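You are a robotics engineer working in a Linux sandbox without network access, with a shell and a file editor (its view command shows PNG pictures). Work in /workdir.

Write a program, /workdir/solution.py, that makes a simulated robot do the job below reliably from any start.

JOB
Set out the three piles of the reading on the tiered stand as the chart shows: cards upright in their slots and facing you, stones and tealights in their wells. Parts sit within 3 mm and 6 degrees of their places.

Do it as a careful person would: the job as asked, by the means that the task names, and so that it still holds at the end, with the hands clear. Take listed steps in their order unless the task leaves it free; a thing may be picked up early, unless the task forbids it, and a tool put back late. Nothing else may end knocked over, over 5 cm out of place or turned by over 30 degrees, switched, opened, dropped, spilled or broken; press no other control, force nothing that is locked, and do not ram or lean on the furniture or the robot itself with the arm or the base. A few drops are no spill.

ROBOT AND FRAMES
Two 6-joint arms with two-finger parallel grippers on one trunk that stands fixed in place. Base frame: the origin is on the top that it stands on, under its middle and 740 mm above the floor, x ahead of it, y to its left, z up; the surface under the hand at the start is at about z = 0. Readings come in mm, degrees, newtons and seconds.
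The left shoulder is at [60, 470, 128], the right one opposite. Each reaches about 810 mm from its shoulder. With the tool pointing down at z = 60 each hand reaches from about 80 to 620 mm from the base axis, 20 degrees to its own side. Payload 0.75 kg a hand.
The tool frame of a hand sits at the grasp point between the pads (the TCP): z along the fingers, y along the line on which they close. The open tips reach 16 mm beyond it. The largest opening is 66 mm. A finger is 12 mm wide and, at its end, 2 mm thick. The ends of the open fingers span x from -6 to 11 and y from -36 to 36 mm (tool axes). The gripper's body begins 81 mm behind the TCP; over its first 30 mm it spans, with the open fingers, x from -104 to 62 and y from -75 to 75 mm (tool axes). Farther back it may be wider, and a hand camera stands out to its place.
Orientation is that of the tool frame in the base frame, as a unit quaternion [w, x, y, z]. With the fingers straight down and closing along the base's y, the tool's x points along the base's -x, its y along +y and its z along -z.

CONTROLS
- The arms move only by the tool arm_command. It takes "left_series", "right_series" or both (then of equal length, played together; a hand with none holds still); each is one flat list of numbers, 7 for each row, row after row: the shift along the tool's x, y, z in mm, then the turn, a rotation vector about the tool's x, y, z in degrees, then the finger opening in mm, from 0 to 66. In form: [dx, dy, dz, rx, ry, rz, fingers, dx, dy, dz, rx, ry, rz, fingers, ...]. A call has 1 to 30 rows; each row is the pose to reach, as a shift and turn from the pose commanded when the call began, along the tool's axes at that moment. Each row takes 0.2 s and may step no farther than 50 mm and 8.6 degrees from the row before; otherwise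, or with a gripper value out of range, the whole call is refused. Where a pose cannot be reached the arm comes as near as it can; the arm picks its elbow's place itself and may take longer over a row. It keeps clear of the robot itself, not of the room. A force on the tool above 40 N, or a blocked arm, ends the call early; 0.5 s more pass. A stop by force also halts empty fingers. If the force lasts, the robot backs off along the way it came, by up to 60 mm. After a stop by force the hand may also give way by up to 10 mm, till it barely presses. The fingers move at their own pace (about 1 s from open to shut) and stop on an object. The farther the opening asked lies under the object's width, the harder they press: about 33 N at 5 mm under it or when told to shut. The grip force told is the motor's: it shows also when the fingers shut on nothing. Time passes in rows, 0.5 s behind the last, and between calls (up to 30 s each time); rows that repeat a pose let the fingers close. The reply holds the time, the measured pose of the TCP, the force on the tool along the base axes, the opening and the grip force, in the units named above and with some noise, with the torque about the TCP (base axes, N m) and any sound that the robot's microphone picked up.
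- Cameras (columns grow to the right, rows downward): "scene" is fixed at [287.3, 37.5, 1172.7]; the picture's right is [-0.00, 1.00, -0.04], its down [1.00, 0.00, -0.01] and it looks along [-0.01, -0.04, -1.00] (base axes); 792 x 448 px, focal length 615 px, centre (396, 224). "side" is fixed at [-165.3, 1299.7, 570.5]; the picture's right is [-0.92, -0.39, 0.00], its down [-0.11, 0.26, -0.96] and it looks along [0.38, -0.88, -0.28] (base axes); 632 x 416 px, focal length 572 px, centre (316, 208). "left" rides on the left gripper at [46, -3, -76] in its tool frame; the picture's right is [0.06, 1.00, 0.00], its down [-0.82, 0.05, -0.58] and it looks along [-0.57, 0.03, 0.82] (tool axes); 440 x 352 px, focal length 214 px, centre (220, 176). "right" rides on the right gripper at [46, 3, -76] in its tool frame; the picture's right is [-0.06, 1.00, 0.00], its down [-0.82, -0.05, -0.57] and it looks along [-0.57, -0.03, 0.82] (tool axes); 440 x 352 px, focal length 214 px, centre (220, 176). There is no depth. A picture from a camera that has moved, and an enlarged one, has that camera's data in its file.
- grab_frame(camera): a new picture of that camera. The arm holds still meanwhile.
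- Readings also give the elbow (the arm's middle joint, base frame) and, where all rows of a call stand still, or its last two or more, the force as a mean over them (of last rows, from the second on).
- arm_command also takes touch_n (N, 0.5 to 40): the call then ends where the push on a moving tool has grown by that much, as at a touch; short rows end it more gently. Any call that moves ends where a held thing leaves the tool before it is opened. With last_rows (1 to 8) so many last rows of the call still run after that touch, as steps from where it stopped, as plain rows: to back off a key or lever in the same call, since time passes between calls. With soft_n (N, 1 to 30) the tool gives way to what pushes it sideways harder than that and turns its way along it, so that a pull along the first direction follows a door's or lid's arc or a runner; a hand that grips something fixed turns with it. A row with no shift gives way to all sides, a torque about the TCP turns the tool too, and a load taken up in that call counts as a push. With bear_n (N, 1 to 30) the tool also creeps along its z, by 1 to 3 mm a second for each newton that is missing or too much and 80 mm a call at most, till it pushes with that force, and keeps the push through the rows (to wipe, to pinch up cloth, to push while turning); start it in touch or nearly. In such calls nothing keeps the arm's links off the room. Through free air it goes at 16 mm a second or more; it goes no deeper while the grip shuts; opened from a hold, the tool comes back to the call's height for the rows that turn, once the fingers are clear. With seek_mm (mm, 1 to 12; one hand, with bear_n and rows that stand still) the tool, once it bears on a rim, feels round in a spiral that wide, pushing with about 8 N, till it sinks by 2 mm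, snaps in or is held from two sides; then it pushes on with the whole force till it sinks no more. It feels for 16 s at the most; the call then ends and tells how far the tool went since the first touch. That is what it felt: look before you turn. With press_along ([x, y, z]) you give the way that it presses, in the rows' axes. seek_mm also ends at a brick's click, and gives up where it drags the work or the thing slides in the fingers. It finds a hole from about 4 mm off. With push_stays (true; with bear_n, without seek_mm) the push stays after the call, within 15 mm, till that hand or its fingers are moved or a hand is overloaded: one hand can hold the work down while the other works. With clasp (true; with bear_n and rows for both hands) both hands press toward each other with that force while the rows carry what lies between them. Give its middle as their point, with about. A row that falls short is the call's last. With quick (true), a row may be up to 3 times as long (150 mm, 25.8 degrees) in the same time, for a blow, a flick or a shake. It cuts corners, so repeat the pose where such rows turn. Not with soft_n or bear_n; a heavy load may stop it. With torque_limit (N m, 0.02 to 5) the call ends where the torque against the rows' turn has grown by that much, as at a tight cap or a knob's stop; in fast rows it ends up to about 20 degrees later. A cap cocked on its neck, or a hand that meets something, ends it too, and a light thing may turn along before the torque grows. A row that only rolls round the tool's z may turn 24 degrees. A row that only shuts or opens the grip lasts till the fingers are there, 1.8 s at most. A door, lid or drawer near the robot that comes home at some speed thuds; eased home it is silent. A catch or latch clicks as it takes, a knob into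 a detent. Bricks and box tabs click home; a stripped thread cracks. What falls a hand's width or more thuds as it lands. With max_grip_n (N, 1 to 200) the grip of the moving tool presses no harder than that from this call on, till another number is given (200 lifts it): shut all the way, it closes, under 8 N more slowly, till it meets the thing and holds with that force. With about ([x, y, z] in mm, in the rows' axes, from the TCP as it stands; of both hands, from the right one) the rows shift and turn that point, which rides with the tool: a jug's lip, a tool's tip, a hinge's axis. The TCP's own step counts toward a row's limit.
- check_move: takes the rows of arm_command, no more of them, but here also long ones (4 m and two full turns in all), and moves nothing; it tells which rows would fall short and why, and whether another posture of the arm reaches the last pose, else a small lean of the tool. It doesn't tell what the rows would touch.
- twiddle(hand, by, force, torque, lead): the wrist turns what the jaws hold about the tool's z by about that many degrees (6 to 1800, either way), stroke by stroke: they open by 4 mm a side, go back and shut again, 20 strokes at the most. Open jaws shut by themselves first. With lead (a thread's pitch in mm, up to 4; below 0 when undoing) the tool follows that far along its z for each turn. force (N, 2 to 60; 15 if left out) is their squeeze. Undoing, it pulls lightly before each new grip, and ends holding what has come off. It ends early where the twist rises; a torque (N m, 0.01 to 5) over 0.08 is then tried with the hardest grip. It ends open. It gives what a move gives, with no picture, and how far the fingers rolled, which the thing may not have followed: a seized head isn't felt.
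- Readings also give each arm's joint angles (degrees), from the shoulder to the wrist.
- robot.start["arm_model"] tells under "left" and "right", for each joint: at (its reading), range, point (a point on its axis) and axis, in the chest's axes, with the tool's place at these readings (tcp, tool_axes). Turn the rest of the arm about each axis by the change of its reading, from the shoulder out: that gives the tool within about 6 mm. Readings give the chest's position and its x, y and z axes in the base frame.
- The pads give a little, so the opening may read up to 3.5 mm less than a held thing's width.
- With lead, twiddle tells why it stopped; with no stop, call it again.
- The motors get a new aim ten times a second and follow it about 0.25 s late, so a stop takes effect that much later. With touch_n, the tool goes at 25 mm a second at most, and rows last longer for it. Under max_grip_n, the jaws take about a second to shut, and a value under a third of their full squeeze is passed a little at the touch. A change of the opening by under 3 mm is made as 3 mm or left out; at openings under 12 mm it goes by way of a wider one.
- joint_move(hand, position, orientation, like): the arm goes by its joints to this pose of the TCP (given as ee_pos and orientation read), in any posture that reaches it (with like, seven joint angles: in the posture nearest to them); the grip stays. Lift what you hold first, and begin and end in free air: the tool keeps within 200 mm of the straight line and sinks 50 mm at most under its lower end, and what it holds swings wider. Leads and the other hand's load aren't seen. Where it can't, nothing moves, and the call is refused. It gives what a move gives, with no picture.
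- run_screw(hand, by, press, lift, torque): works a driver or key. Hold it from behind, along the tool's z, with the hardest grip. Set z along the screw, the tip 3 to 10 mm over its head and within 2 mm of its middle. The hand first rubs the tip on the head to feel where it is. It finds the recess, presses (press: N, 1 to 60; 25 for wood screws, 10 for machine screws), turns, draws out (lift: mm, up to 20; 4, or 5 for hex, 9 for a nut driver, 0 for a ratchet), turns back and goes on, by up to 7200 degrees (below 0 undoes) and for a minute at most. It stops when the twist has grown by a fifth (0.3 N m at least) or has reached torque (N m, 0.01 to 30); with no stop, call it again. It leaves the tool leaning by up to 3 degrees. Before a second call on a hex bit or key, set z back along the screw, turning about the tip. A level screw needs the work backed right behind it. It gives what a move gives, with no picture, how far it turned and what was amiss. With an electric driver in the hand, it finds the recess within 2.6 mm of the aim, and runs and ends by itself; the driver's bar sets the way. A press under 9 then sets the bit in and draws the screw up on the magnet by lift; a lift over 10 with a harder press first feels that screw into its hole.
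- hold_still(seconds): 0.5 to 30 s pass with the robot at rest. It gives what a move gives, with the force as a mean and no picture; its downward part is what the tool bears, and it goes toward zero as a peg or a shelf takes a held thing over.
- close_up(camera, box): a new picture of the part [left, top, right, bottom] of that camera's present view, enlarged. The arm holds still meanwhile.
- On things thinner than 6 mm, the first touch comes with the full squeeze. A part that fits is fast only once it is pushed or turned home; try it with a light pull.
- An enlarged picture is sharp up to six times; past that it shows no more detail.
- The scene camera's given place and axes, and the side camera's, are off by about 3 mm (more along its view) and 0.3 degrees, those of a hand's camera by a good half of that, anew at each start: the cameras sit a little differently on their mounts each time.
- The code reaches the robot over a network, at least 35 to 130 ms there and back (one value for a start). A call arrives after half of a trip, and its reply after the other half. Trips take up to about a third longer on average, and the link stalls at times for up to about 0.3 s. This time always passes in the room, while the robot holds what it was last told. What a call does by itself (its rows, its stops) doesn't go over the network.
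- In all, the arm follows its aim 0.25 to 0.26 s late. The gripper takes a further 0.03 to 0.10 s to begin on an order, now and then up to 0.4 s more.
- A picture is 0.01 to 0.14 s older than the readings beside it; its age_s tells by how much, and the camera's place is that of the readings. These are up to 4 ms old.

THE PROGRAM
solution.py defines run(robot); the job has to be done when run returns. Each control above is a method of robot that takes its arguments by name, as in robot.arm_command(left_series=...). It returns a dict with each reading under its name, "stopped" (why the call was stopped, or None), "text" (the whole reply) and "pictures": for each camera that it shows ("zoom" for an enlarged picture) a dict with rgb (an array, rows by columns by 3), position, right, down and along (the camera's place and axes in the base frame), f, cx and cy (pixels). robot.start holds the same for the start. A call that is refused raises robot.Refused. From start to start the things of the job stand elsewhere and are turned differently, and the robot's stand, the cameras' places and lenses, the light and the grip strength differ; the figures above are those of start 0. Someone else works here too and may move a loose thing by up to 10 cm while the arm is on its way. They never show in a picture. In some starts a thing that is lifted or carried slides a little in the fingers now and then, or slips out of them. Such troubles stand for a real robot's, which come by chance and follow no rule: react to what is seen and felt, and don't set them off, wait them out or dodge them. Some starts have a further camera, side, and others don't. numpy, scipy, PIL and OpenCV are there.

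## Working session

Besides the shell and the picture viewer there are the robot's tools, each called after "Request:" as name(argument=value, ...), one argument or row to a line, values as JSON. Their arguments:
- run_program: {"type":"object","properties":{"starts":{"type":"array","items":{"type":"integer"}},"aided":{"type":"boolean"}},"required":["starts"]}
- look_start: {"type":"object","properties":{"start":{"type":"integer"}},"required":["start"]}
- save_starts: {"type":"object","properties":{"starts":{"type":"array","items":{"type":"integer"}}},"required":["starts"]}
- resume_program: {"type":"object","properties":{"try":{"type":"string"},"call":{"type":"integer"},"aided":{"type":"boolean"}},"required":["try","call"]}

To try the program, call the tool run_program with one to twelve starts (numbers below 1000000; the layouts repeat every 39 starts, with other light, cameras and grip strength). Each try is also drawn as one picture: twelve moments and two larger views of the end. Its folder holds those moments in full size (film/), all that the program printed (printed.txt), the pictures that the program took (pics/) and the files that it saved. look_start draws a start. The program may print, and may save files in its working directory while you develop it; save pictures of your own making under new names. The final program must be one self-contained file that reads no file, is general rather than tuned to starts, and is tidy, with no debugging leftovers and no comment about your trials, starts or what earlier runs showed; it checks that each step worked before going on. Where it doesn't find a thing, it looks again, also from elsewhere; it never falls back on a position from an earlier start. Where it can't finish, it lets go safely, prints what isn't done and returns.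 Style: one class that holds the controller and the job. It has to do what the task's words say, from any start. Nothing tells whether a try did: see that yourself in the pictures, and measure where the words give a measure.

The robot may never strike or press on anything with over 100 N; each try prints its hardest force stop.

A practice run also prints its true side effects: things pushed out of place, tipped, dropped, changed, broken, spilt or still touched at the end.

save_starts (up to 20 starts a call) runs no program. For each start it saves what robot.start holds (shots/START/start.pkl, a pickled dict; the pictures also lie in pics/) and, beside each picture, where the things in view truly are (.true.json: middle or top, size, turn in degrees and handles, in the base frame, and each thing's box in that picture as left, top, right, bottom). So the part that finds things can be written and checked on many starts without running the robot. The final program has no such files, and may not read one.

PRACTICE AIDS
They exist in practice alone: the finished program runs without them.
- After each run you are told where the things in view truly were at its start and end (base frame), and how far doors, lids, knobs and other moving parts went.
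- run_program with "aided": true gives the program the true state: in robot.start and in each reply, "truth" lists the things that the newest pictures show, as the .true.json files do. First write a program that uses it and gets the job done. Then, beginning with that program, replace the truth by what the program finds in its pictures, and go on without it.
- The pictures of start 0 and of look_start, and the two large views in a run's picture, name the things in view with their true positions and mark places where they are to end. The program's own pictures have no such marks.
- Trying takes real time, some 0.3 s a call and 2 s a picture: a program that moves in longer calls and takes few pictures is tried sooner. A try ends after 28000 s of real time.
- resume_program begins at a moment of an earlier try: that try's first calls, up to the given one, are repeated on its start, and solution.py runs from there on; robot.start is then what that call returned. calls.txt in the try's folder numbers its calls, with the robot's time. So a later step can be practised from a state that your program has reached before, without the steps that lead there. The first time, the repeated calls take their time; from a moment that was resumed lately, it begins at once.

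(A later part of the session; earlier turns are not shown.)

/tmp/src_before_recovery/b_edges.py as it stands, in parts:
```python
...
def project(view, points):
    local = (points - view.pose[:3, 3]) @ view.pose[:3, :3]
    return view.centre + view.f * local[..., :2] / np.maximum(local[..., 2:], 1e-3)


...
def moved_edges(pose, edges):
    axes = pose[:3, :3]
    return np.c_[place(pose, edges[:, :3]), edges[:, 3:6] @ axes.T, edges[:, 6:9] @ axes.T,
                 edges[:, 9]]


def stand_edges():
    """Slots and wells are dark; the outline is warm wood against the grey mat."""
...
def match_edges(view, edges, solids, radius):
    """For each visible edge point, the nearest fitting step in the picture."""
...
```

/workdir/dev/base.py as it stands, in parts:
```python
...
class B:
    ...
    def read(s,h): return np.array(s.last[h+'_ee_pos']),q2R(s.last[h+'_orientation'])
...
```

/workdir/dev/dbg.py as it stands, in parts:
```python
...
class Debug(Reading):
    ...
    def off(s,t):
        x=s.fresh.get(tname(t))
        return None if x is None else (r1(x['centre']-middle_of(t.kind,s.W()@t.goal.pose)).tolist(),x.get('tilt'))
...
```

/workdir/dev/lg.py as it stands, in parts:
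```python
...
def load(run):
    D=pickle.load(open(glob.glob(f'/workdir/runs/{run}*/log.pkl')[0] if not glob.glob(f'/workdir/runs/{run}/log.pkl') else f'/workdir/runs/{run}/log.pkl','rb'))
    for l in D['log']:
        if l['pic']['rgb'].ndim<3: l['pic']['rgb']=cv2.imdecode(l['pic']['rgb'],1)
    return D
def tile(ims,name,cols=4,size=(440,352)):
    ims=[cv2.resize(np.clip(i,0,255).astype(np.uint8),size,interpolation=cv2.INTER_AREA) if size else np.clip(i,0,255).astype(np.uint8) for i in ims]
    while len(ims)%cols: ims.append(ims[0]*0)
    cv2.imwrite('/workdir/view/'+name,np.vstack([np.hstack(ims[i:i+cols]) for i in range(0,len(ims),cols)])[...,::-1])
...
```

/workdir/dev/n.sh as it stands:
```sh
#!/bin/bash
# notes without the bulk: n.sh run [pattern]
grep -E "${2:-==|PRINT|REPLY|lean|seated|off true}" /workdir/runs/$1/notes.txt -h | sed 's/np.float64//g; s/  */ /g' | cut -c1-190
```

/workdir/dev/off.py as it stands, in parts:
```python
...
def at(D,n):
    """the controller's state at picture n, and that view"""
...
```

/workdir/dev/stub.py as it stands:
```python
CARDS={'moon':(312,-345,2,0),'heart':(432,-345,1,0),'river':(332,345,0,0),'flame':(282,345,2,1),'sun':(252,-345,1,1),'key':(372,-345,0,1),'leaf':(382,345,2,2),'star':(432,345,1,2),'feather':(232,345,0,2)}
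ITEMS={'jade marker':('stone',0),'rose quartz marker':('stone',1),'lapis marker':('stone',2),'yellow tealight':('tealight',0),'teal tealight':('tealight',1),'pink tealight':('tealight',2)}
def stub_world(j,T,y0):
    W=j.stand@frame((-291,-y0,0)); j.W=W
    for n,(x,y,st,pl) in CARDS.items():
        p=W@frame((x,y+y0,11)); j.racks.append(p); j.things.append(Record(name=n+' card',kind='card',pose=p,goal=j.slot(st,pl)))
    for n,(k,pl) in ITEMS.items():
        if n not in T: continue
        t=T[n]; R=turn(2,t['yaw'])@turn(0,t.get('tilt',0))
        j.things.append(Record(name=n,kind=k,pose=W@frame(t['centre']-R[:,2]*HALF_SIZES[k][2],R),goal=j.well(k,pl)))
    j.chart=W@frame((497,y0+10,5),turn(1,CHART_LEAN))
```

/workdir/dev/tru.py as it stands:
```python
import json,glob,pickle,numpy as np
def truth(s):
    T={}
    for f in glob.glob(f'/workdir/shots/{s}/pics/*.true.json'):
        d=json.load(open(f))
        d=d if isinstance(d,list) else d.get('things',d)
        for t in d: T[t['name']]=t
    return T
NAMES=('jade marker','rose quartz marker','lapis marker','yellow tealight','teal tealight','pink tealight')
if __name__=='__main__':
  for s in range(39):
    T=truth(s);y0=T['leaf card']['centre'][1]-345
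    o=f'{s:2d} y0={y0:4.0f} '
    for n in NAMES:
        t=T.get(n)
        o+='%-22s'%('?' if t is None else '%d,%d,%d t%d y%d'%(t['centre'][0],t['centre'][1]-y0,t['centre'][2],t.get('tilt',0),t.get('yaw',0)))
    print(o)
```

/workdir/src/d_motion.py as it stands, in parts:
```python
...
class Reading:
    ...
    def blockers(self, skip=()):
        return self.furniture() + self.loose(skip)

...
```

View /workdir/view/m.png

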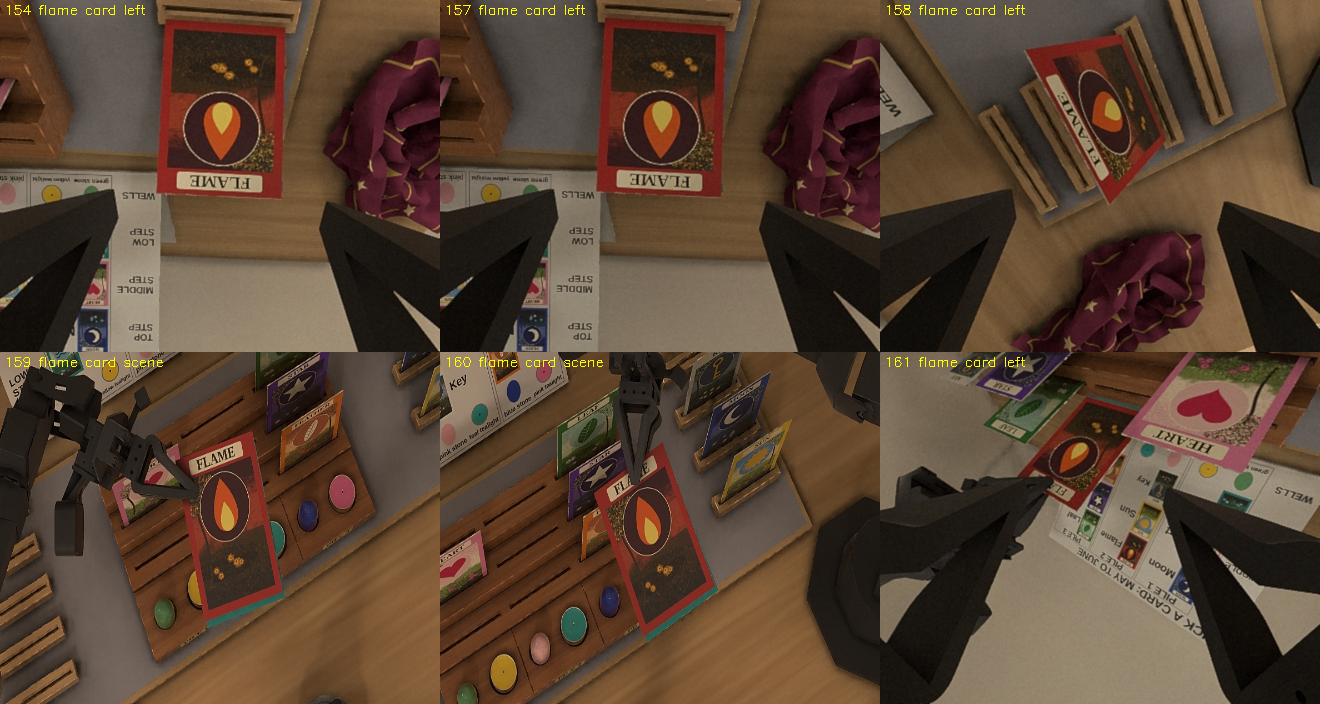

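```bash
cd /workdir && sed -n 1,250p src/c_find.py
```

```text
# --------------------------------------------------------------------------
# The chart and the cards

def oblong_edges(y, z, half_width, half_height, inward, step=8.0):
    """An oblong in the plane x = 0, darker inside (inward 1) or outside (-1)."""
    corners = [(0, y + a * half_width, z + b * half_height)
               for a, b in ((-1, -1), (1, -1), (1, 1), (-1, 1))]
    sides = zip(corners, corners[1:] + corners[:1])
    return [edge(a, b, inward * unit((0, y, z) - np.add(a, b) / 2), BRIGHTNESS, step)
            for a, b in sides]


def chart_edges():
    edges = oblong_edges(0, CHART_HEIGHT / 2, CHART_WIDTH / 2, CHART_HEIGHT / 2, -1)
    del edges[2]
    for y in CHART_COLUMNS:
        for z in CHART_ROWS:
            edges += oblong_edges(y, z, *THUMBNAIL_SIZE[1:] / 2, 1)
    return np.vstack(edges)


def find_chart(view, stand):
    """The pose of the chart, which leans somewhere behind the stand."""
    edges, best = chart_edges(), (-np.inf, None)
    for y in range(-160, 161, 40):
        for yaw in range(-12, 13, 2):
            pose = stand @ frame((225, y, 5), turn(2, yaw) @ turn(1, CHART_LEAN))
            score, shift = best_shift(view, moved_edges(pose, edges), (), 24)
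            if score > best[0]:
                middle = place(pose, (0, 0, CHART_ROWS[0]))
                moved = on_level(view, project(view, middle) + shift, middle[2])
                best = score, shifted(pose, moved - middle)
    return fit_edges([view], edges, best[1], (8, 8, 8, 1, 1, 2), (4, 3, 2, 2), tolerance=1.0)


def fit_chart(views, chart):
    """The chart's pose in close views.  Other lines run beside the edges of its little
    cards, so the fit starts where there is most paper around them and least within."""
    edges, scores = chart_edges(), 0.0
    shifts = face_grid(*[np.arange(-7, 7.1, 0.5)] * 2).reshape(-1, 3)
    for view in views:
        shown = edges[seen(view, place(chart, edges[:, :3])) & in_picture(
            view, place(chart, edges[:, :3]), 20)]
        for inward, weight in ((-1.5, 1.0), (1.5, -0.5)) if len(shown) else ():
            points = place(chart, shifts[:, None] + shown[:, :3] + inward * shown[:, 6:9])
            scores += weight * sample(view.tones[..., BRIGHTNESS], project(view, points)).sum(1)
    return fit_edges(views, edges, chart, (4, 4, 4, 0.3, 0.2, 0.2), (4, 3, 3), tolerance=1.2,
                     start=chart @ frame(shifts[np.argmax(scores)]))


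def face_grid(ys, zs):
    """Points of the plane x = 0, laid out as a picture that is seen from the front."""
    y, z = np.meshgrid(ys, zs)
    return np.dstack([0 * y, y, z])


def face_points():
    """One point for each square millimetre of a card's face."""
    return face_grid(CARD_WIDTH / 2 - 0.5 - np.arange(CARD_WIDTH),
                     CARD_HEIGHT - 0.5 - np.arange(CARD_HEIGHT))


def thumbnail_points(chart, step, pile):
    shares = (face_points() - CARD_HEIGHT / 2 * UP) / (1, CARD_WIDTH, CARD_HEIGHT)
    return place(chart, shares * THUMBNAIL_SIZE + (0, CHART_COLUMNS[pile], CHART_ROWS[step]))


def colour_tones(rgb):
    """Logarithmic brightness, redness and blueness."""
    red, green, blue = np.moveaxis(np.log(np.maximum(rgb, 0) + 4), -1, 0)
    return np.stack([(red + green + blue) / 3, red - green, blue - green], axis=-1)


def colours_at(view, points):
    return sample(view.rgb, project(view, points)[None])[0]


def hue(colours):
    """The typical redness and blueness of some colours."""
    return np.median(colour_tones(colours), axis=0)[1:]


def face_edges(face):
    """An edge model of the picture on a card, without the card's own outline."""
    tone = cv2.GaussianBlur(np.log(np.maximum(face.mean(2), 0) + 8), (0, 0), 0.8)
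    slope = np.dstack([cv2.Sobel(tone, -1, 1, 0), cv2.Sobel(tone, -1, 0, 1)]) / 8
    strength, uphill = np.linalg.norm(slope, axis=2), unit(slope)
    pixels = np.dstack(np.meshgrid(np.arange(CARD_WIDTH), np.arange(CARD_HEIGHT)))
    before, after = (sample(strength, pixels + k * uphill) for k in (-1, 1))
    crest = (strength > np.maximum(before, after)) & (strength > 0.025)
    offset = (before - after) / np.minimum(2 * (before + after - 2 * strength), -1e-9)
    downhill = np.dstack([0 * strength, uphill])
    middle = CARD_HEIGHT / 2 * UP
    points = (face_points() - offset[..., None] * downhill - middle) * PRINT_SCALE + middle
    points[..., 0] = -HALF_SIZES["card"][0]
    edges = []
    for top in range(3, int(CARD_HEIGHT) - 7, 5):
        for left in range(3, int(CARD_WIDTH) - 7, 5):
            cell = (strength * crest)[top:top + 5, left:left + 5]
            at = tuple(np.unravel_index(cell.argmax(), cell.shape) + np.array([top, left]))
            if cell.any():
                edges.append([*points[at], *np.cross((1, 0, 0), downhill[at]), *downhill[at],
                              BRIGHTNESS])
    return np.array(edges)


def find_faces(view, faces, middle):
    """Likeness and pose of the best match for each face among the cards that stand in
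    holders about a middle pose.  Only their heads show."""
    def shrunk(rgb):
        return cv2.GaussianBlur(colour_tones(rgb), (0, 0), 1.0)[::2, ::2].astype(np.float32)

    heads = [shrunk(face[1:38]) for face in faces]
    grid = face_grid(np.arange(180, -180, -1.0), np.arange(16, -54, -1.0))
    found = [(-1.0, None)] * len(faces)
    for yaw in range(-12, 13, 4):
        for x in range(-160, 181, 20):
            plane = middle @ frame((x, 0, RACK_FLOOR + CARD_HEIGHT), turn(2, yaw))
            points = place(plane, grid)
            picture = shrunk(sample(view.rgb, project(view, points)))
            for i, head in enumerate(heads):
                _, score, _, (u, v) = cv2.minMaxLoc(
                    cv2.matchTemplate(picture, head, cv2.TM_CCOEFF_NORMED))
                match = points[2 * v, 2 * u + int(CARD_WIDTH / 2)]
                if score > found[i][0] and in_picture(view, match):
                    top = on_level(view, project(view, match), plane[2, 3] - 1.5)
                    found[i] = score, frame(top - (CARD_HEIGHT - 1.5) * UP, plane[:3, :3])
    return found


# --------------------------------------------------------------------------
# Cards that have fallen

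def back_edges():
    """The back that all cards share: a gold frame and rosette on olive, in a pale rim."""
    half = np.array([CARD_WIDTH, CARD_HEIGHT]) / 2
    edges = oblong_edges(0, half[1], *(half - 0.9), 1, 6.0)
    for inward in (-1, 1):
        edges += oblong_edges(0, half[1], *(half - 7.6 - 0.7 * inward), inward, 6.0)
    for centre, step, side in product(range(0, 360, 30), (-42, -14, 14, 42), (-1, 1)):
        axes = turn(0, centre + step)
        point = half[1] * UP + 16.5 * turn(0, centre)[:, 1] + (16.5 + 0.6 * side) * axes[:, 1]
        edges.append([[*point, *axes[:, 2], *side * axes[:, 1], BRIGHTNESS]])
    return np.vstack(edges)


def shows_face(view, pose):
    return place(invert(pose), view.pose[:3, 3])[0] < 0


def shown_edges(card, view, pose):
    return card.edges if shows_face(view, pose) else card.back_edges


def attitudes(full_turn):
    """Axes, in a camera's frame, of cards that show it a side at all slants and spins."""
    frontal = np.array([[0, -1, 0], [0, 0, -1], [1, 0, 0.0]])
    return [turn(2, about) @ turn(0, slant) @ turn(2, spin - about) @ frontal
            for slant, ways in ((0, 1), (38, 4), (54, 6), (65, 8), (73, 10))
            for about in np.arange(ways) * 180 / ways for spin in range(0, full_turn, 15)]


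def match_pattern(image, pattern, scale, full_turn):
    """Rough maps from a pattern's middle, in mm, to the pixels that look most like it.
    Face on, the image has scale pixels to the mm and the pattern has one."""
    cell = 5.0 * scale
    small = cv2.resize(image, None, fx=1 / cell, fy=1 / cell, interpolation=cv2.INTER_AREA)
    small = cv2.copyMakeBorder(small, 6, 6, 6, 6, cv2.BORDER_REPLICATE)
    pattern, half = cv2.GaussianBlur(pattern, (0, 0), 2.5), np.array(pattern.shape[1::-1]) / 2
    matches, kept = [], []
    for axes in attitudes(full_turn):
        warp = -axes[:2, 1:] / 5.0
        reach = np.ceil(np.abs(warp) @ half)
        warped, mask = [cv2.warpAffine(layer, np.c_[warp, reach - warp @ half],
                                       (2 * reach + 1).astype(int).tolist())
                        for layer in (pattern, np.ones(pattern.shape[:2], np.float32))]
        mask = np.uint8(mask > 0.99)
        scores = np.nan_to_num(cv2.matchTemplate(small, warped, cv2.TM_CCOEFF_NORMED, mask=mask))
        _, score, _, corner = cv2.minMaxLoc(scores * (scores < 1))
        matches.append((score - 2 / mask.sum() ** 0.5,
                        np.c_[warp * cell, (corner + reach - 5.5) * cell - 0.5]))
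    for _, warp in sorted(matches, key=lambda match: -match[0]):
        if len(kept) < 5 and all((np.abs(warp - other) / scale > (0.4, 0.4, 20)).any()
                                 for other in kept):
            kept.append(warp)
    return [np.vstack([warp, (0, 0, 1)]) for warp in kept]


def warped(warp, points):
    mapped = points @ warp[:, :2].T + warp[:, 2]
    return mapped[..., :2] / mapped[..., 2:]


def align_pattern(image, pattern, warp):
    """Refine a map from a pattern to an image, from blurred to sharp."""
    height, width = pattern.shape[:2]
    grid = np.dstack(np.meshgrid(np.arange(0.5, width, 3) - width / 2,
                                 np.arange(0.5, height, 3) - height / 2))
    pattern = cv2.GaussianBlur(pattern, (0, 0), 1.2)[::3, ::3]
    changes = np.eye(9)[:8].reshape(8, 3, 3) * np.outer((1, 1, 0.005), (0.02, 0.02, 1))
    for blur in np.geomspace(3.0, 0.6, 12):
        def misses(change):
            miss = np.atleast_3d(sample(image, warped(warp + warp @ change, grid)) - pattern)
            return cv2.GaussianBlur(miss - np.median(miss, (0, 1)), (0, 0), blur).ravel()

        miss = misses(0 * warp)
        slopes = np.transpose([misses(change) - misses(-change) for change in changes]) / 2
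        trusted = slopes / (1 + (miss[:, None] / 0.12) ** 2)
        step = -np.linalg.solve(trusted.T @ slopes + 1e-3 * np.eye(8), trusted.T @ miss)
        warp = warp + warp @ np.tensordot(np.clip(1.4 * step, -4, 4), changes, 1)
    return warp


def poses_from(view, warp):
    """The two poses of a card, slanting either way, whose side maps to a view like this."""
    corners = np.array([(-1, -1), (1, -1), (1, 1), (-1, 1)]) * (CARD_WIDTH / 2, CARD_HEIGHT / 2)
    _, turns, shifts, _ = cv2.solvePnPGeneric(
        np.c_[corners, np.zeros(4)], (warped(warp, corners) - view.centre) / view.f, np.eye(3),
        None, flags=cv2.SOLVEPNP_IPPE)
    upright = frame((0, CARD_HEIGHT / 2, 0), [[0, -1, 0], [0, 0, -1], [1, 0, 0]])
    return [view.pose @ frame(shift[:, 0], cv2.Rodrigues(vector)[0]) @ upright
            for vector, shift in zip(turns, shifts) if np.isfinite(vector).all()]


def guess_fallen(view, card, spot):
    """Poses at which a card, face up or down, may lie in a view of about this spot."""
    scale = view.f / ((spot - view.pose[:3, 3]) @ view.pose[:3, 2])
    colours = cv2.GaussianBlur(view.colours, (0, 0), scale)
    green = np.exp(-(((colours[..., 1:] - BACK_COLOUR) / BACK_COLOUR_SPREAD) ** 2).sum(-1) ** 2)
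    back = np.pad(np.ones(card.face.shape[:2], np.float32), 12)
    return [pose @ side for image, pattern, side, full_turn in (
                (colours, colour_tones(card.face), frame(), 360),
                (np.float32(green), back, TURNED_OVER, 180))
            for warp in match_pattern(image, pattern, scale, full_turn)
            for pose in poses_from(view, align_pattern(image, pattern, warp))]


def fit_fallen(views, card, guesses, solids):
    """Fits of a card from each of these guesses, the best first."""
    fits = []
    for guess in guesses:
        scale = views[0].f / np.linalg.norm(middle_of("card", guess) - views[0].pose[:3, 3])
        radii = np.maximum(2, min(scale, 3) * np.array([6, 4, 3, 2, 1.5, 1.5]))
        fits.append(fit_edges(views, partial(shown_edges, card), guess, (20, 20, 20, 8, 8, 8),
                              radii, solids, max(0.9, 0.7 * min(scale, 3)), 0.1))
    return sorted(fits, key=lambda fit: -fit.count * fit.share)
```

```bash
cd /workdir && cat runs/02[46]_*/notes.txt | grep -E "    scene " | awk '{print int($6*20)/20}' | sort -n | uniq -c; grep -n "self.mat" src/*.py | cut -c1-140
```

```text
      1 0.45
      8 0.5
     12 0.55
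     28 0.6
     25 0.65
     56 0.7
     72 0.75
     65 0.8
     55 0.85
     73 0.9
     58 0.95
      1 1
src/d_motion.py:40:        self.stand = self.mat = self.chart = self.scene_pose = None
src/d_motion.py:121:        if self.mat is not None:
src/d_motion.py:122:            solids.append(solid(self.mat, (MAT_FRONT, -MAT_HALF_WIDTH, -9),
src/d_motion.py:146:            end = solid(self.mat @ frame((160, side * 660, 0)), (-160, -140, 0), (160, 140, 72))
src/e_look.py:176:                self.stand = self.mat = stand
src/e_look.py:374:        grid = place(self.mat, plan_grid((-130, 110), range(-440, 441, 220), 0.0).reshape(-1, 3))
src/e_look.py:527:        x, y, z = place(invert(self.mat), middle)
```

```bash
cd /workdir && for f in runs/02[46]_*/notes.txt; do grep -E "    scene " $f | awk -v f=$(basename $(dirname $f)) '{ if ($6<0.6) print f, "prev", p, "| now", $5,$6,$7,$8,$9; p=$5" "$6" "$7" "$8" "$9}'; done; sed -n '/^def find_stand/,$p' src/b_edges.py
```

```text
024_start35 prev 209 0.64 [-0.4, 1.12, 0.07] | now 191 0.57 [-0.41, 0.67, 0.06]
024_start38 prev 302 0.62 [0.05, 0.06, -0.0] | now 266 0.58 [0.07, -0.5, -0.02]
024_start38 prev 266 0.58 [0.07, -0.5, -0.02] | now 275 0.58 [0.0, 0.11, 0.0]
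024_start38 prev 275 0.58 [0.0, 0.11, 0.0] | now 259 0.56 [0.04, 0.17, 0.02]
024_start38 prev 259 0.56 [0.04, 0.17, 0.02] | now 237 0.53 [0.05, 0.15, 0.01]
024_start38 prev 237 0.53 [0.05, 0.15, 0.01] | now 218 0.52 [0.08, 0.12, 0.05]
024_start38 prev 218 0.52 [0.08, 0.12, 0.05] | now 176 0.59 [0.03, 0.42, 0.03]
024_start38 prev 176 0.59 [0.03, 0.42, 0.03] | now 213 0.52 [0.06, 0.21, 0.02]
024_start38 prev 213 0.52 [0.06, 0.21, 0.02] | now 203 0.51 [0.16, 0.11, 0.11]
024_start38 prev 129 0.73 [0.02, 0.44, 0.06] | now 139 0.59 [0.15, -1.14, -0.06]
024_start38 prev 139 0.59 [0.15, -1.14, -0.06] | now 200 0.55 [0.61, 0.04, 0.39]
024_start38 prev 200 0.55 [0.61, 0.04, 0.39] | now 101 0.5 [1.65, 0.28, -0.08]
024_start38 prev 101 0.5 [1.65, 0.28, -0.08] | now 107 0.52 [0.91, -0.44, 0.38]
024_start38 prev 107 0.52 [0.91, -0.44, 0.38] | now 99 0.56 [0.85, -0.15, -0.43]
024_start38 prev 99 0.56 [0.85, -0.15, -0.43] | now 117 0.58 [0.83, -0.42, 0.41]
024_start38 prev 117 0.58 [0.83, -0.42, 0.41] | now 94 0.53 [0.96, -0.1, -0.38]
024_start38 prev 94 0.53 [0.96, -0.1, -0.38] | now 171 0.48 [0.94, -0.01, 0.35]
024_start38 prev 171 0.48 [0.94, -0.01, 0.35] | now 188 0.53 [1.67, -0.37, 0.02]
024_start38 prev 188 0.53 [1.67, -0.37, 0.02] | now 184 0.55 [1.7, -0.92, -0.05]
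024_start38 prev 135 0.64 [0.88, -1.06, -0.38] | now 130 0.59 [1.03, -1.06, -0.32]
024_start38 prev 167 0.61 [1.73, -1.03, -0.03] | now 193 0.57 [1.69, -0.57, -0.04]
def find_stand(view):
    """The pose of the stand, a warm oblong on a grey mat, in a picture from above."""
    grid = plan_grid(np.arange(40, 640, 3.0), np.arange(-520, 520, 3.0), 45.0)
    warmth = sample(view.tones[..., WARMTH], project(view, grid))
    warmth = np.where(in_picture(view, grid), warmth, np.median(warmth)).astype(np.float32)
    local = plan_grid(np.arange(-171, 172, 3.0), np.arange(-240, 241, 3.0), 0.0)
    best = (-np.inf, None)
    for yaw in range(-20, 21, 2):
        x, y, _ = np.moveaxis(np.abs(local @ turn(2, yaw)), -1, 0)
        out = np.maximum(x + STAND_FRONT, y - STAND_HALF_WIDTH)
        inner, ring = (out < 0) & (out > -30), (out > 0) & (out < 24)
        contrast = cv2.filter2D(warmth, -1, inner / inner.sum() - ring / ring.sum())
        where = np.unravel_index(contrast.argmax(), contrast.shape)
        if contrast.max() > best[0]:
            best = contrast.max(), frame(grid[where] * [1, 1, 0], turn(2, yaw))
    rough, edges, best = best[1], stand_edges(), (-np.inf, None)
    size = (view.pose[2, 3] - 45) / view.f
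    for yaw in np.arange(-4, 4.1, 1.0):
        pose = rough @ frame(axes=turn(2, yaw))
        score, shift = best_shift(view, moved_edges(pose, edges), stand_solids(pose),
                                  int(24 / size))
        if score > best[0]:
            best = score, shifted(pose, size * (view.pose[:3, :2] @ shift) * [1, 1, 0])
    fit = fit_edges([view], edges, best[1], (10, 10, 6, 0.4, 0.4, 2), (4, 3, 2, 2),
                    stand_solids(best[1]))
    return frame(fit.pose[:3, 3] * [1, 1, 0], turn(2, heading(fit.pose))), fit
```

```bash
cd /workdir && dev/n.sh 024_start38 "== (plan.*card|DONE.*card|NO)|PRINT|REPLY|off true|scene" | cut -c1-120 | sed 's/ z \[[^]]*\]//; s/ at \[[^]]*\]//' | tail -75
```

```text
[362 t=633 p97] scene 218 0.52 [0.08, 0.12, 0.05]
[390 t=670 p101] off true ([-1.9, -0.2, -0.0], 2)
[390 t=670 p101] == plan heart card left 0.2 goal off [-2.8 1.8 -1.1]
[399 t=693 p103] scene 176 0.59 [0.03, 0.42, 0.03]
[420 t=719 p107] off true ([0.1, -0.5, -0.0], 0)
[420 t=719 p107] == DONE heart card [ 0.7 -1.1 0.1] 0.3 true ([0.1, -0.5, -0.0], 0)
[420 t=719 p107] == plan feather card left 1.6 goal off [-58.4 461.6 -6.1]
[431 t=741 p109] scene 213 0.52 [0.06, 0.21, 0.02]
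[481 t=799 p115] off true ([-1.1, -1.2, 0.0], 1)
[481 t=799 p115] == DONE feather card [ 0.3 -0.5 0.4] 0.4 true ([-1.1, -1.2, 0.0], 1)
[481 t=799 p115] == plan flame card left 1.0 goal off [-91.8 343.4 -56.1]
[491 t=819 p117] scene 203 0.51 [0.16, 0.11, 0.11]
[518 t=857 p121] off true ([-2.1, 0.7, -0.0], 1)
[518 t=857 p121] == plan flame card left 1.0 goal off [-1.6 -0.8 -0.4]
[529 t=884 p123] scene 134 0.66 [0.74, 0.43, 0.33]
[557 t=918 p127] off true ([-1.7, 0.1, -0.0], 1)
[557 t=918 p127] == plan flame card left 1.0 goal off [-1.1 -0.8 -0.3]
[566 t=943 p129] scene 129 0.73 [0.02, 0.44, 0.06]
[593 t=976 p133] off true ([-1.9, 0.5, -0.0], 1)
[593 t=976 p133] == plan flame card right 1.0 goal off [-1. -0.3 -0.2]
[602 t=1000 p135] scene 139 0.59 [0.15, -1.14, -0.06]
[627 t=1029 p139] off true ([-1.1, 0.2, -0.0], 1)
[627 t=1029 p139] == DONE flame card [-0.8 1.4 -0.3] 0.4 true ([-1.1, 0.2, -0.0], 1)
[627 t=1029 p139] == plan sun card right 0.4 goal off [ -75. -345.6 -31.1]
[636 t=1051 p141] scene 200 0.55 [0.61, 0.04, 0.39]
[662 t=1085 p145] off true ([-4.6, 0.7, -0.0], 3)
[662 t=1085 p145] == plan sun card left 0.8 goal off [-4.5 2.1 -0.6]
[671 t=1108 p147] scene 101 0.5 [1.65, 0.28, -0.08]
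[701 t=1143 p153] off true ([-2.6, 0.7, -0.0], 1)
[701 t=1143 p153] == plan sun card right 0.6 goal off [-1.2 -1. -0.1]
[711 t=1170 p155] scene 107 0.52 [0.91, -0.44, 0.38]
[738 t=1200 p160] off true ([-1.6, -1.3, -0.0], 1)
[738 t=1200 p160] == plan sun card left 0.4 goal off [-1.4 -0.3 -0.5]
[750 t=1225 p162] scene 99 0.56 [0.85, -0.15, -0.43]
[797 t=1275 p172] off true ([-1.6, 0.7, -0.0], 1)
[797 t=1275 p172] == plan sun card right 0.5 goal off [-1. -0.4 -0.5]
[807 t=1302 p174] scene 117 0.58 [0.83, -0.42, 0.41]
[834 t=1331 p179] off true ([-1.6, 0.7, -0.0], 1)
[834 t=1331 p179] == plan sun card left 0.5 goal off [-1.7 1.8 -0.4]
[846 t=1356 p181] scene 94 0.53 [0.96, -0.1, -0.38]
[873 t=1388 p186] off true ([-1.6, 0.7, -0.0], 0)
[873 t=1388 p186] == plan key card right 0.2 goal off [ 86.1 -345.7 -6.4]
[883 t=1410 p188] scene 171 0.48 [0.94, -0.01, 0.35]
[907 t=1443 p192] off true ([-0.9, 0.0, 0.0], 0)
[907 t=1443 p192] == DONE key card [-0.7 0.8 -0.9] 0.1 true ([-0.9, 0.0, 0.0], 0)
[907 t=1443 p192] == plan river card left 0.0 goal off [ 42. 226.4 -6. ]
[916 t=1462 p194] scene 188 0.53 [1.67, -0.37, 0.02]
[943 t=1496 p198] off true ([-2.6, 0.4, 0.0], 0)
[943 t=1496 p198] == DONE river card [-0.9 -0.8 -0.7] 0.0 true ([-2.6, 0.4, 0.0], 0)
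[946 t=1505 p199] scene 184 0.55 [1.7, -0.92, -0.05]
[967 t=1555 p208] == DONE leaf card [-1.2 1.7 -0.3] 0.6 true ([-2.5, 2.0, -0.0], 0)
[970 t=1562 p209] == DONE moon card [-1.5 1.6 -0.2] 0.1 true ([-2.8, 1.0, -0.0], 0)
[973 t=1569 p210] == NO PLAN star card [ 4.8 0.5 -0.8] 4.9 true ([3.5, 1.0, -0.0], 5)
[976 t=1576 p211] == DONE heart card [-1.8 1.6 -0.2] 0.0 true ([-2.8, 1.0, 0.0], 0)
[979 t=1584 p212] == NO PLAN feather card [-6. -0.6 -0.8] 4.8 true ([-7.6, -0.1, 0.0], 5)
[981 t=1587 p213] == NO PLAN flame card [ 4.7 -0.5 -0.7] 4.5 true ([3.4, -0.0, -0.0], 5)
[985 t=1651 p214] == DONE key card [-1.2 -0.1 -1.2] 0.2 true ([-2.7, 0.9, 0.0], 0)
[990 t=1720 p215] == DONE river card [-2. 0.6 -0.4] 0.4 true ([-2.8, 0.9, 0.0], 0)
[990 t=1720 p215] == plan flame card right 1.1 goal off [ 4.7 -0.5 -0.7]
[999 t=1743 p217] scene 135 0.64 [0.88, -1.06, -0.38]
[1061 t=1809 p224] off true ([-2.8, 0.6, -0.0], 1)
[1061 t=1809 p224] == plan flame card right 1.1 goal off [-2.6 1.3 -0.7]
[1073 t=1834 p226] scene 130 0.59 [1.03, -1.06, -0.32]
[1142 t=1905 p235] off true ([-1.0, 0.5, -0.0], 0)
[1142 t=1905 p235] == DONE flame card [-0.9 1. -0.6] 0.2 true ([-1.0, 0.5, -0.0], 0)
[1142 t=1905 p235] == DONE sun card [-0.3 -0.6 -0.7] 0.2 true ([-2.0, 2.3, 0.0], 0)
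[1142 t=1905 p235] == plan star card right 1.6 goal off [ 4.8 0.5 -0.8]
[1151 t=1923 p237] scene 148 0.61 [1.58, -1.04, -0.12]
[1173 t=1949 p241] off true ([-2.3, 2.1, 0.0], 0)
[1173 t=1949 p241] == DONE star card [-0.7 2.2 -0.3] 0.3 true ([-2.3, 2.1, 0.0], 0)
[1173 t=1949 p241] == plan feather card right 0.7 goal off [-6. -0.6 -0.8]
[1183 t=1968 p243] scene 167 0.61 [1.73, -1.03, -0.03]
[1240 t=2031 p251] off true ([-2.7, 1.0, 0.0], 0)
[1240 t=2031 p251] == DONE feather card [-1.5 0.5 -0.5] 0.2 true ([-2.7, 1.0, 0.0], 0)
[1243 t=2041 p252] scene 193 0.57 [1.69, -0.57, -0.04]
```

```bash
cd /workdir && sed -n '1,/^def find_stand/p' src/b_edges.py
```

```text
# --------------------------------------------------------------------------
# Pictures and edge models

# An edge is a fall in one of the first three tones, or else any step in colour.
BRIGHTNESS, WARMTH, LIKENESS, GREENNESS, CONTRAST = range(5)


def make_view(picture, pose, balls):
    """A picture with its camera's pose and the robot's balls at that moment."""
    smooth = cv2.GaussianBlur(picture["rgb"].astype(np.float32), (0, 0), 0.7)
    logs = np.log(smooth + 8)
    tones = np.dstack([np.log(smooth.mean(2) + 8), 1.2 * (logs[..., 0] - logs[..., 2]),
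                       np.zeros_like(logs[..., 0]), 3 * (logs[..., 1] - logs.mean(2))])
    return Record(rgb=smooth, tones=tones, pose=pose, balls=balls, f=picture["f"], zoom=1.0,
                  centre=np.array([picture["cx"], picture["cy"]]) - 0.5,
                  size=np.array(smooth.shape[1::-1]))


def given_pose(picture):
    left, _, right = np.linalg.svd(np.transpose([picture[k] for k in ("right", "down", "along")]))
    return frame(picture["position"], left @ right)


def project(view, points):
    local = (points - view.pose[:3, 3]) @ view.pose[:3, :3]
    return view.centre + view.f * local[..., :2] / np.maximum(local[..., 2:], 1e-3)


def rays(view, pixels):
    flat = (np.asarray(pixels, float) - view.centre) / view.f
    return unit(np.concatenate([flat, np.ones_like(flat[..., :1])], axis=-1) @ view.pose[:3, :3].T)


def on_level(view, pixels, z):
    """Where the rays through pixels meet the level z."""
    eye, directions = view.pose[:3, 3], rays(view, pixels)
    return eye + directions * (z - eye[2]) / directions[..., 2:]


def sample(image, pixels):
    """The image at pixels of shape (rows, columns, 2)."""
    pixels = np.clip(pixels, -9, 9999).astype(np.float32)
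    return cv2.remap(image, pixels[..., 0], pixels[..., 1], cv2.INTER_CUBIC,
                     borderMode=cv2.BORDER_REPLICATE)


def in_picture(view, points, border=3):
    pixels = project(view, points)
    return ((pixels > border) & (pixels < view.size - 1 - border)).all(-1)


def seen(view, points, solids=()):
    return in_picture(view, points) & ~hidden(view.pose[:3, 3], points, solids, view.balls)


def edge(a, b, dark, tone, step=8.0, trim=4.0):
    """Rows of point, direction, direction of the lower tone, and kind of tone."""
    a, b = np.array(a, float), np.array(b, float)
    length = np.linalg.norm(b - a)
    places = np.linspace(trim, length - trim, max(3, round(length / step)))
    return np.array([[*(a + unit(b - a) * s), *unit(b - a), *dark, tone] for s in places])


def moved_edges(pose, edges):
    axes = pose[:3, :3]
    return np.c_[place(pose, edges[:, :3]), edges[:, 3:6] @ axes.T, edges[:, 6:9] @ axes.T,
                 edges[:, 9]]


def stand_edges():
    """Slots and wells are dark; the outline is warm wood against the grey mat."""
    edges, half, sides = [], SLOT_HALF_LENGTH, (-STAND_HALF_WIDTH, STAND_HALF_WIDTH)
    for i, top in enumerate(STEP_TOPS):
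        start = STEP_START + i * STEP_DEPTH
        x = start + STEP_DEPTH / 2
        for y in PILE_YS:
            edges += [edge((x + dx, y - half, top + dz), (x + dx, y + half, top + dz),
                           (-np.sign(dx), 0, 0), BRIGHTNESS)
                      for dx, dz in ((1.4, -1.4), (-1.8, -0.6))]
            edges += [edge((x - 0.8, y + end, top - 2), (x + 1.2, y + end, top - 2),
                           (0, -np.sign(end), 0), BRIGHTNESS, trim=0.8) for end in (-half, half)]
        edges += [edge((start, y, top - 2.2), (start + STEP_DEPTH, y, top - 2.2),
                       (0, np.sign(y), 0), WARMTH, 4) for y in sides]
    edges += [edge((STAND_FRONT, y, TRAY_TOP - 2.2), (STEP_START, y, TRAY_TOP - 2.2),
                   (0, np.sign(y), 0), WARMTH, 4) for y in sides]
    edges += [edge((x, sides[0], z - 2.2), (x, sides[1], z - 2.2), (np.sign(x), 0, 0), WARMTH)
              for x, z in ((STAND_FRONT, TRAY_TOP), (STAND_BACK, STEP_TOPS[-1]))]
    for y in PILE_YS:
        for well in WELLS.values():
            for axes in turn(2, np.arange(0, 360, 15)):
                point = (WELL_X, y + well.y, TRAY_TOP - 1.65) + well.radius * axes[:, 0]
                edges.append([[*point, *axes[:, 1], *-axes[:, 0], BRIGHTNESS]])
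    return np.vstack(edges)


def lay_edges(view, edges, solids):
    """Pixels of the edges, their normals toward the lower tone, and which are seen."""
    points, eye = edges[:, :3], view.pose[:3, 3]
    pixels = project(view, points)
    along = unit(project(view, points + 0.5 * edges[:, 3:6]) - pixels)
    normals = along[:, ::-1] * [-1, 1]
    normals *= np.sign(((project(view, points + 0.5 * edges[:, 6:9]) - pixels) * normals)
                       .sum(1, keepdims=True))
    outline = (edges[:, 9] != WARMTH) | (((eye - points) * edges[:, 6:9]).sum(1) < -2)
    return pixels, normals, outline & seen(view, points, solids)


def match_edges(view, edges, solids, radius):
    """For each visible edge point, the nearest fitting step in the picture."""
    pixels, normals, shown = lay_edges(view, edges, solids)
    index = np.flatnonzero(shown)
    pixels, normals = pixels[index], normals[index]
    if not len(index):
        return Record(index=index, pixels=pixels, normals=normals, weights=np.zeros(0))
    steps = np.arange(-radius - 1, radius + 1.01, 0.5)
    rows = np.arange(len(index))
    tones = sample(view.tones, pixels[:, None] + steps[:, None] * normals[:, None])
    falls, steps = tones[:, :-2] - tones[:, 2:], steps[1:-1]
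    contrast = np.linalg.norm(falls[..., [BRIGHTNESS, WARMTH, GREENNESS]], axis=-1)
    falls = np.dstack([falls, 0.7 * contrast])[rows, :, edges[index, 9].astype(int)]
    best = (falls * np.exp(-0.5 * (steps / radius) ** 2))[:, 1:-1].argmax(1) + 1
    before, peak, after = (falls[rows, best + k] for k in (-1, 0, 1))
    curve = np.minimum(before - 2 * peak + after, -1e-6)
    offsets = steps[best] + 0.25 * np.clip((before - after) / curve, -2, 2)
    weights = np.clip((peak - 0.025) / 0.06, 0, 1) * (peak >= np.maximum(before, after) - 0.003)
    return Record(index=index, pixels=pixels + offsets[:, None] * normals, normals=normals,
                  weights=weights)


def fit_edges(views, model, pose, spread, radii, solids=(), tolerance=0.7, aim=1e-3, start=None):
    """Refine the pose of an edge model, searching each of the radii in turn.

    The model is an array of edges, or a function that gives one for a view and a
    pose.  The pose may be off by about spread (six numbers), each camera's aim by
    about aim degrees.  The search begins at start, if that is given.
    """
    first, pose = pose, pose if start is None else start
    views = [Record(**vars(view)) for view in views]
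    spread = np.r_[spread, np.repeat([np.radians(aim) * view.f for view in views], 2)]
    prior, shifts = np.diag(1 / spread ** 2), np.zeros(2 * len(views))
    for radius in radii:
        edges = [model(view, pose) if callable(model) else model for view in views]
        matches = [match_edges(view, moved_edges(pose, own), solids, radius)
                   for view, own in zip(views, edges)]
        weights = np.concatenate([match.weights for match in matches])
        normals = block_diag(*[match.normals for match in matches])

        def misses(at):
            return np.concatenate([
                ((project(view, place(at, own[match.index, :3])) - match.pixels)
                 * match.normals).sum(1) for view, own, match in zip(views, edges, matches)])

        for _ in range(4):
            miss = misses(pose)
            slopes = np.transpose([misses(nudged(pose, d)) - miss for d in 0.01 * np.eye(6)])
            slopes = np.hstack([slopes / 0.01, normals])
            scale = max(0.6 * tolerance, radius / 4)
            trust = 2 * weights / tolerance ** 2 / (1 + (miss / scale) ** 2) ** 2
            information = slopes.T @ (slopes * trust[:, None])
            pull = slopes.T @ (trust * miss) + prior @ np.r_[difference(first, pose), shifts]
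            step = -np.linalg.solve(information + prior, pull)
            pose, shifts = nudged(pose, step[:6]), shifts + step[6:]
            for view, shift in zip(views, step[6:].reshape(-1, 2)):
                view.centre = view.centre + shift
    good = (weights > 0.3) & (np.abs(miss) < tolerance)
    return Record(pose=pose, information=information[:6, :6], count=good.sum(),
                  share=good.sum() / max(len(good), 1))


def best_shift(view, edges, solids, reach):
    """The shift in pixels, up to reach, that lays the edges best on the picture."""
    if not hasattr(view, "slopes"):
        tones = cv2.GaussianBlur(view.tones, (0, 0), 0.8)
        slopes = np.stack([cv2.Sobel(tones, -1, 1, 0), cv2.Sobel(tones, -1, 0, 1)], axis=-1) / 8
        slopes /= np.linalg.norm(slopes, axis=-1, keepdims=True) + 0.04
        view.slopes = np.pad(slopes.transpose(2, 3, 0, 1), [(0, 0)] * 2 + [(60, 60)] * 2)
    pixels, normals, shown = lay_edges(view, edges, solids)
    score = np.zeros((2 * reach + 1,) * 2, np.float32)
    for (u, v), normal, tone in zip(pixels[shown].round().astype(int) + 60, normals[shown],
                                    edges[shown, 9].astype(int)):
        patch = view.slopes[tone, :, v - reach:v + reach + 1, u - reach:u + reach + 1]
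        score -= normal[0] * patch[0] + normal[1] * patch[1]
    v, u = np.unravel_index(score.argmax(), score.shape)
    return score.max(), np.array([u, v]) - reach


def resect(view, edges, solids, doubt):
    """The camera's true pose from known edges; its aim may be off by doubt degrees."""
    first, best = view.pose, (-np.inf, view.pose)
    aims = (-3, 0, 3) if doubt > 3 else (0,)
    rolls = np.arange(-doubt, doubt + 0.1, 1.5) if doubt > 1 else (0,)
    reach = int(min(12, 4 + 8 * doubt) * view.zoom)
    for change in product(aims, aims, rolls):
        view.pose = first @ frame(axes=rotation(change))
        score, (u, v) = best_shift(view, edges[::2], solids, reach)
        if score > best[0]:
            best = score, view.pose @ frame(axes=rotation(np.degrees([v, -u, 0]) / view.f))
    view.pose = guess = best[1]
    fit = fit_edges([view], moved_edges(invert(guess), edges), guess @ invert(first) @ guess,
                    [6 * doubt] * 3 + [1.2 * doubt] * 3, (6, 4, 3, 2, 2)[int(doubt <= 1):], solids,
                    start=guess)
    view.pose = first
    fit.pose = guess @ invert(fit.pose) @ guess
    return fit


def plan_grid(xs, ys, z):
    x, y = np.meshgrid(xs, ys, indexing="ij")
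    return np.dstack([x, y, np.full(x.shape, z)])


def find_stand(view):
```

```bash
cd /workdir && cat > dev/t40.py <<'EOF'
exec(open('/workdir/dev/off.py').read())
import re
def scene_pics(run):
    return [int(re.search(r' p(\d+)\]',l).group(1)) for l in open(f'/workdir/runs/{run}/notes.txt') if '    scene ' in l]
if __name__=='__main__':
    ims=[]
    for run in ('024_start38','024_start35','026_start25'):
        D=load(run);ns=scene_pics(run)
        for n in (ns[0],ns[-4]):
            j,v=at(D,n)
            if n==ns[0]: v.pose=D['scene_pose']
            e=moved_edges(D['stand'],stand_edges());m=match_edges(v,e,j.blockers(),2*v.zoom)
            im=np.clip(v.rgb*1.5,0,255).astype(np.uint8)
            for p,i,w,nn in zip(m.pixels,m.index,m.weights,m.normals):
                d=(p-project(v,e[i,:3]))@nn
                cv2.circle(im,tuple((p*4).round().astype(int).tolist()),5,(0,255,0) if w>.3 and abs(d)<.7*v.zoom**.5 else (255,0,0) if w>.3 else (0,0,255),-1,shift=2)
            ims.append(im)
    tile(ims,'m.png',2,(792,448))
EOF
python3 dev/t40.py
```

```text
(no output)
```

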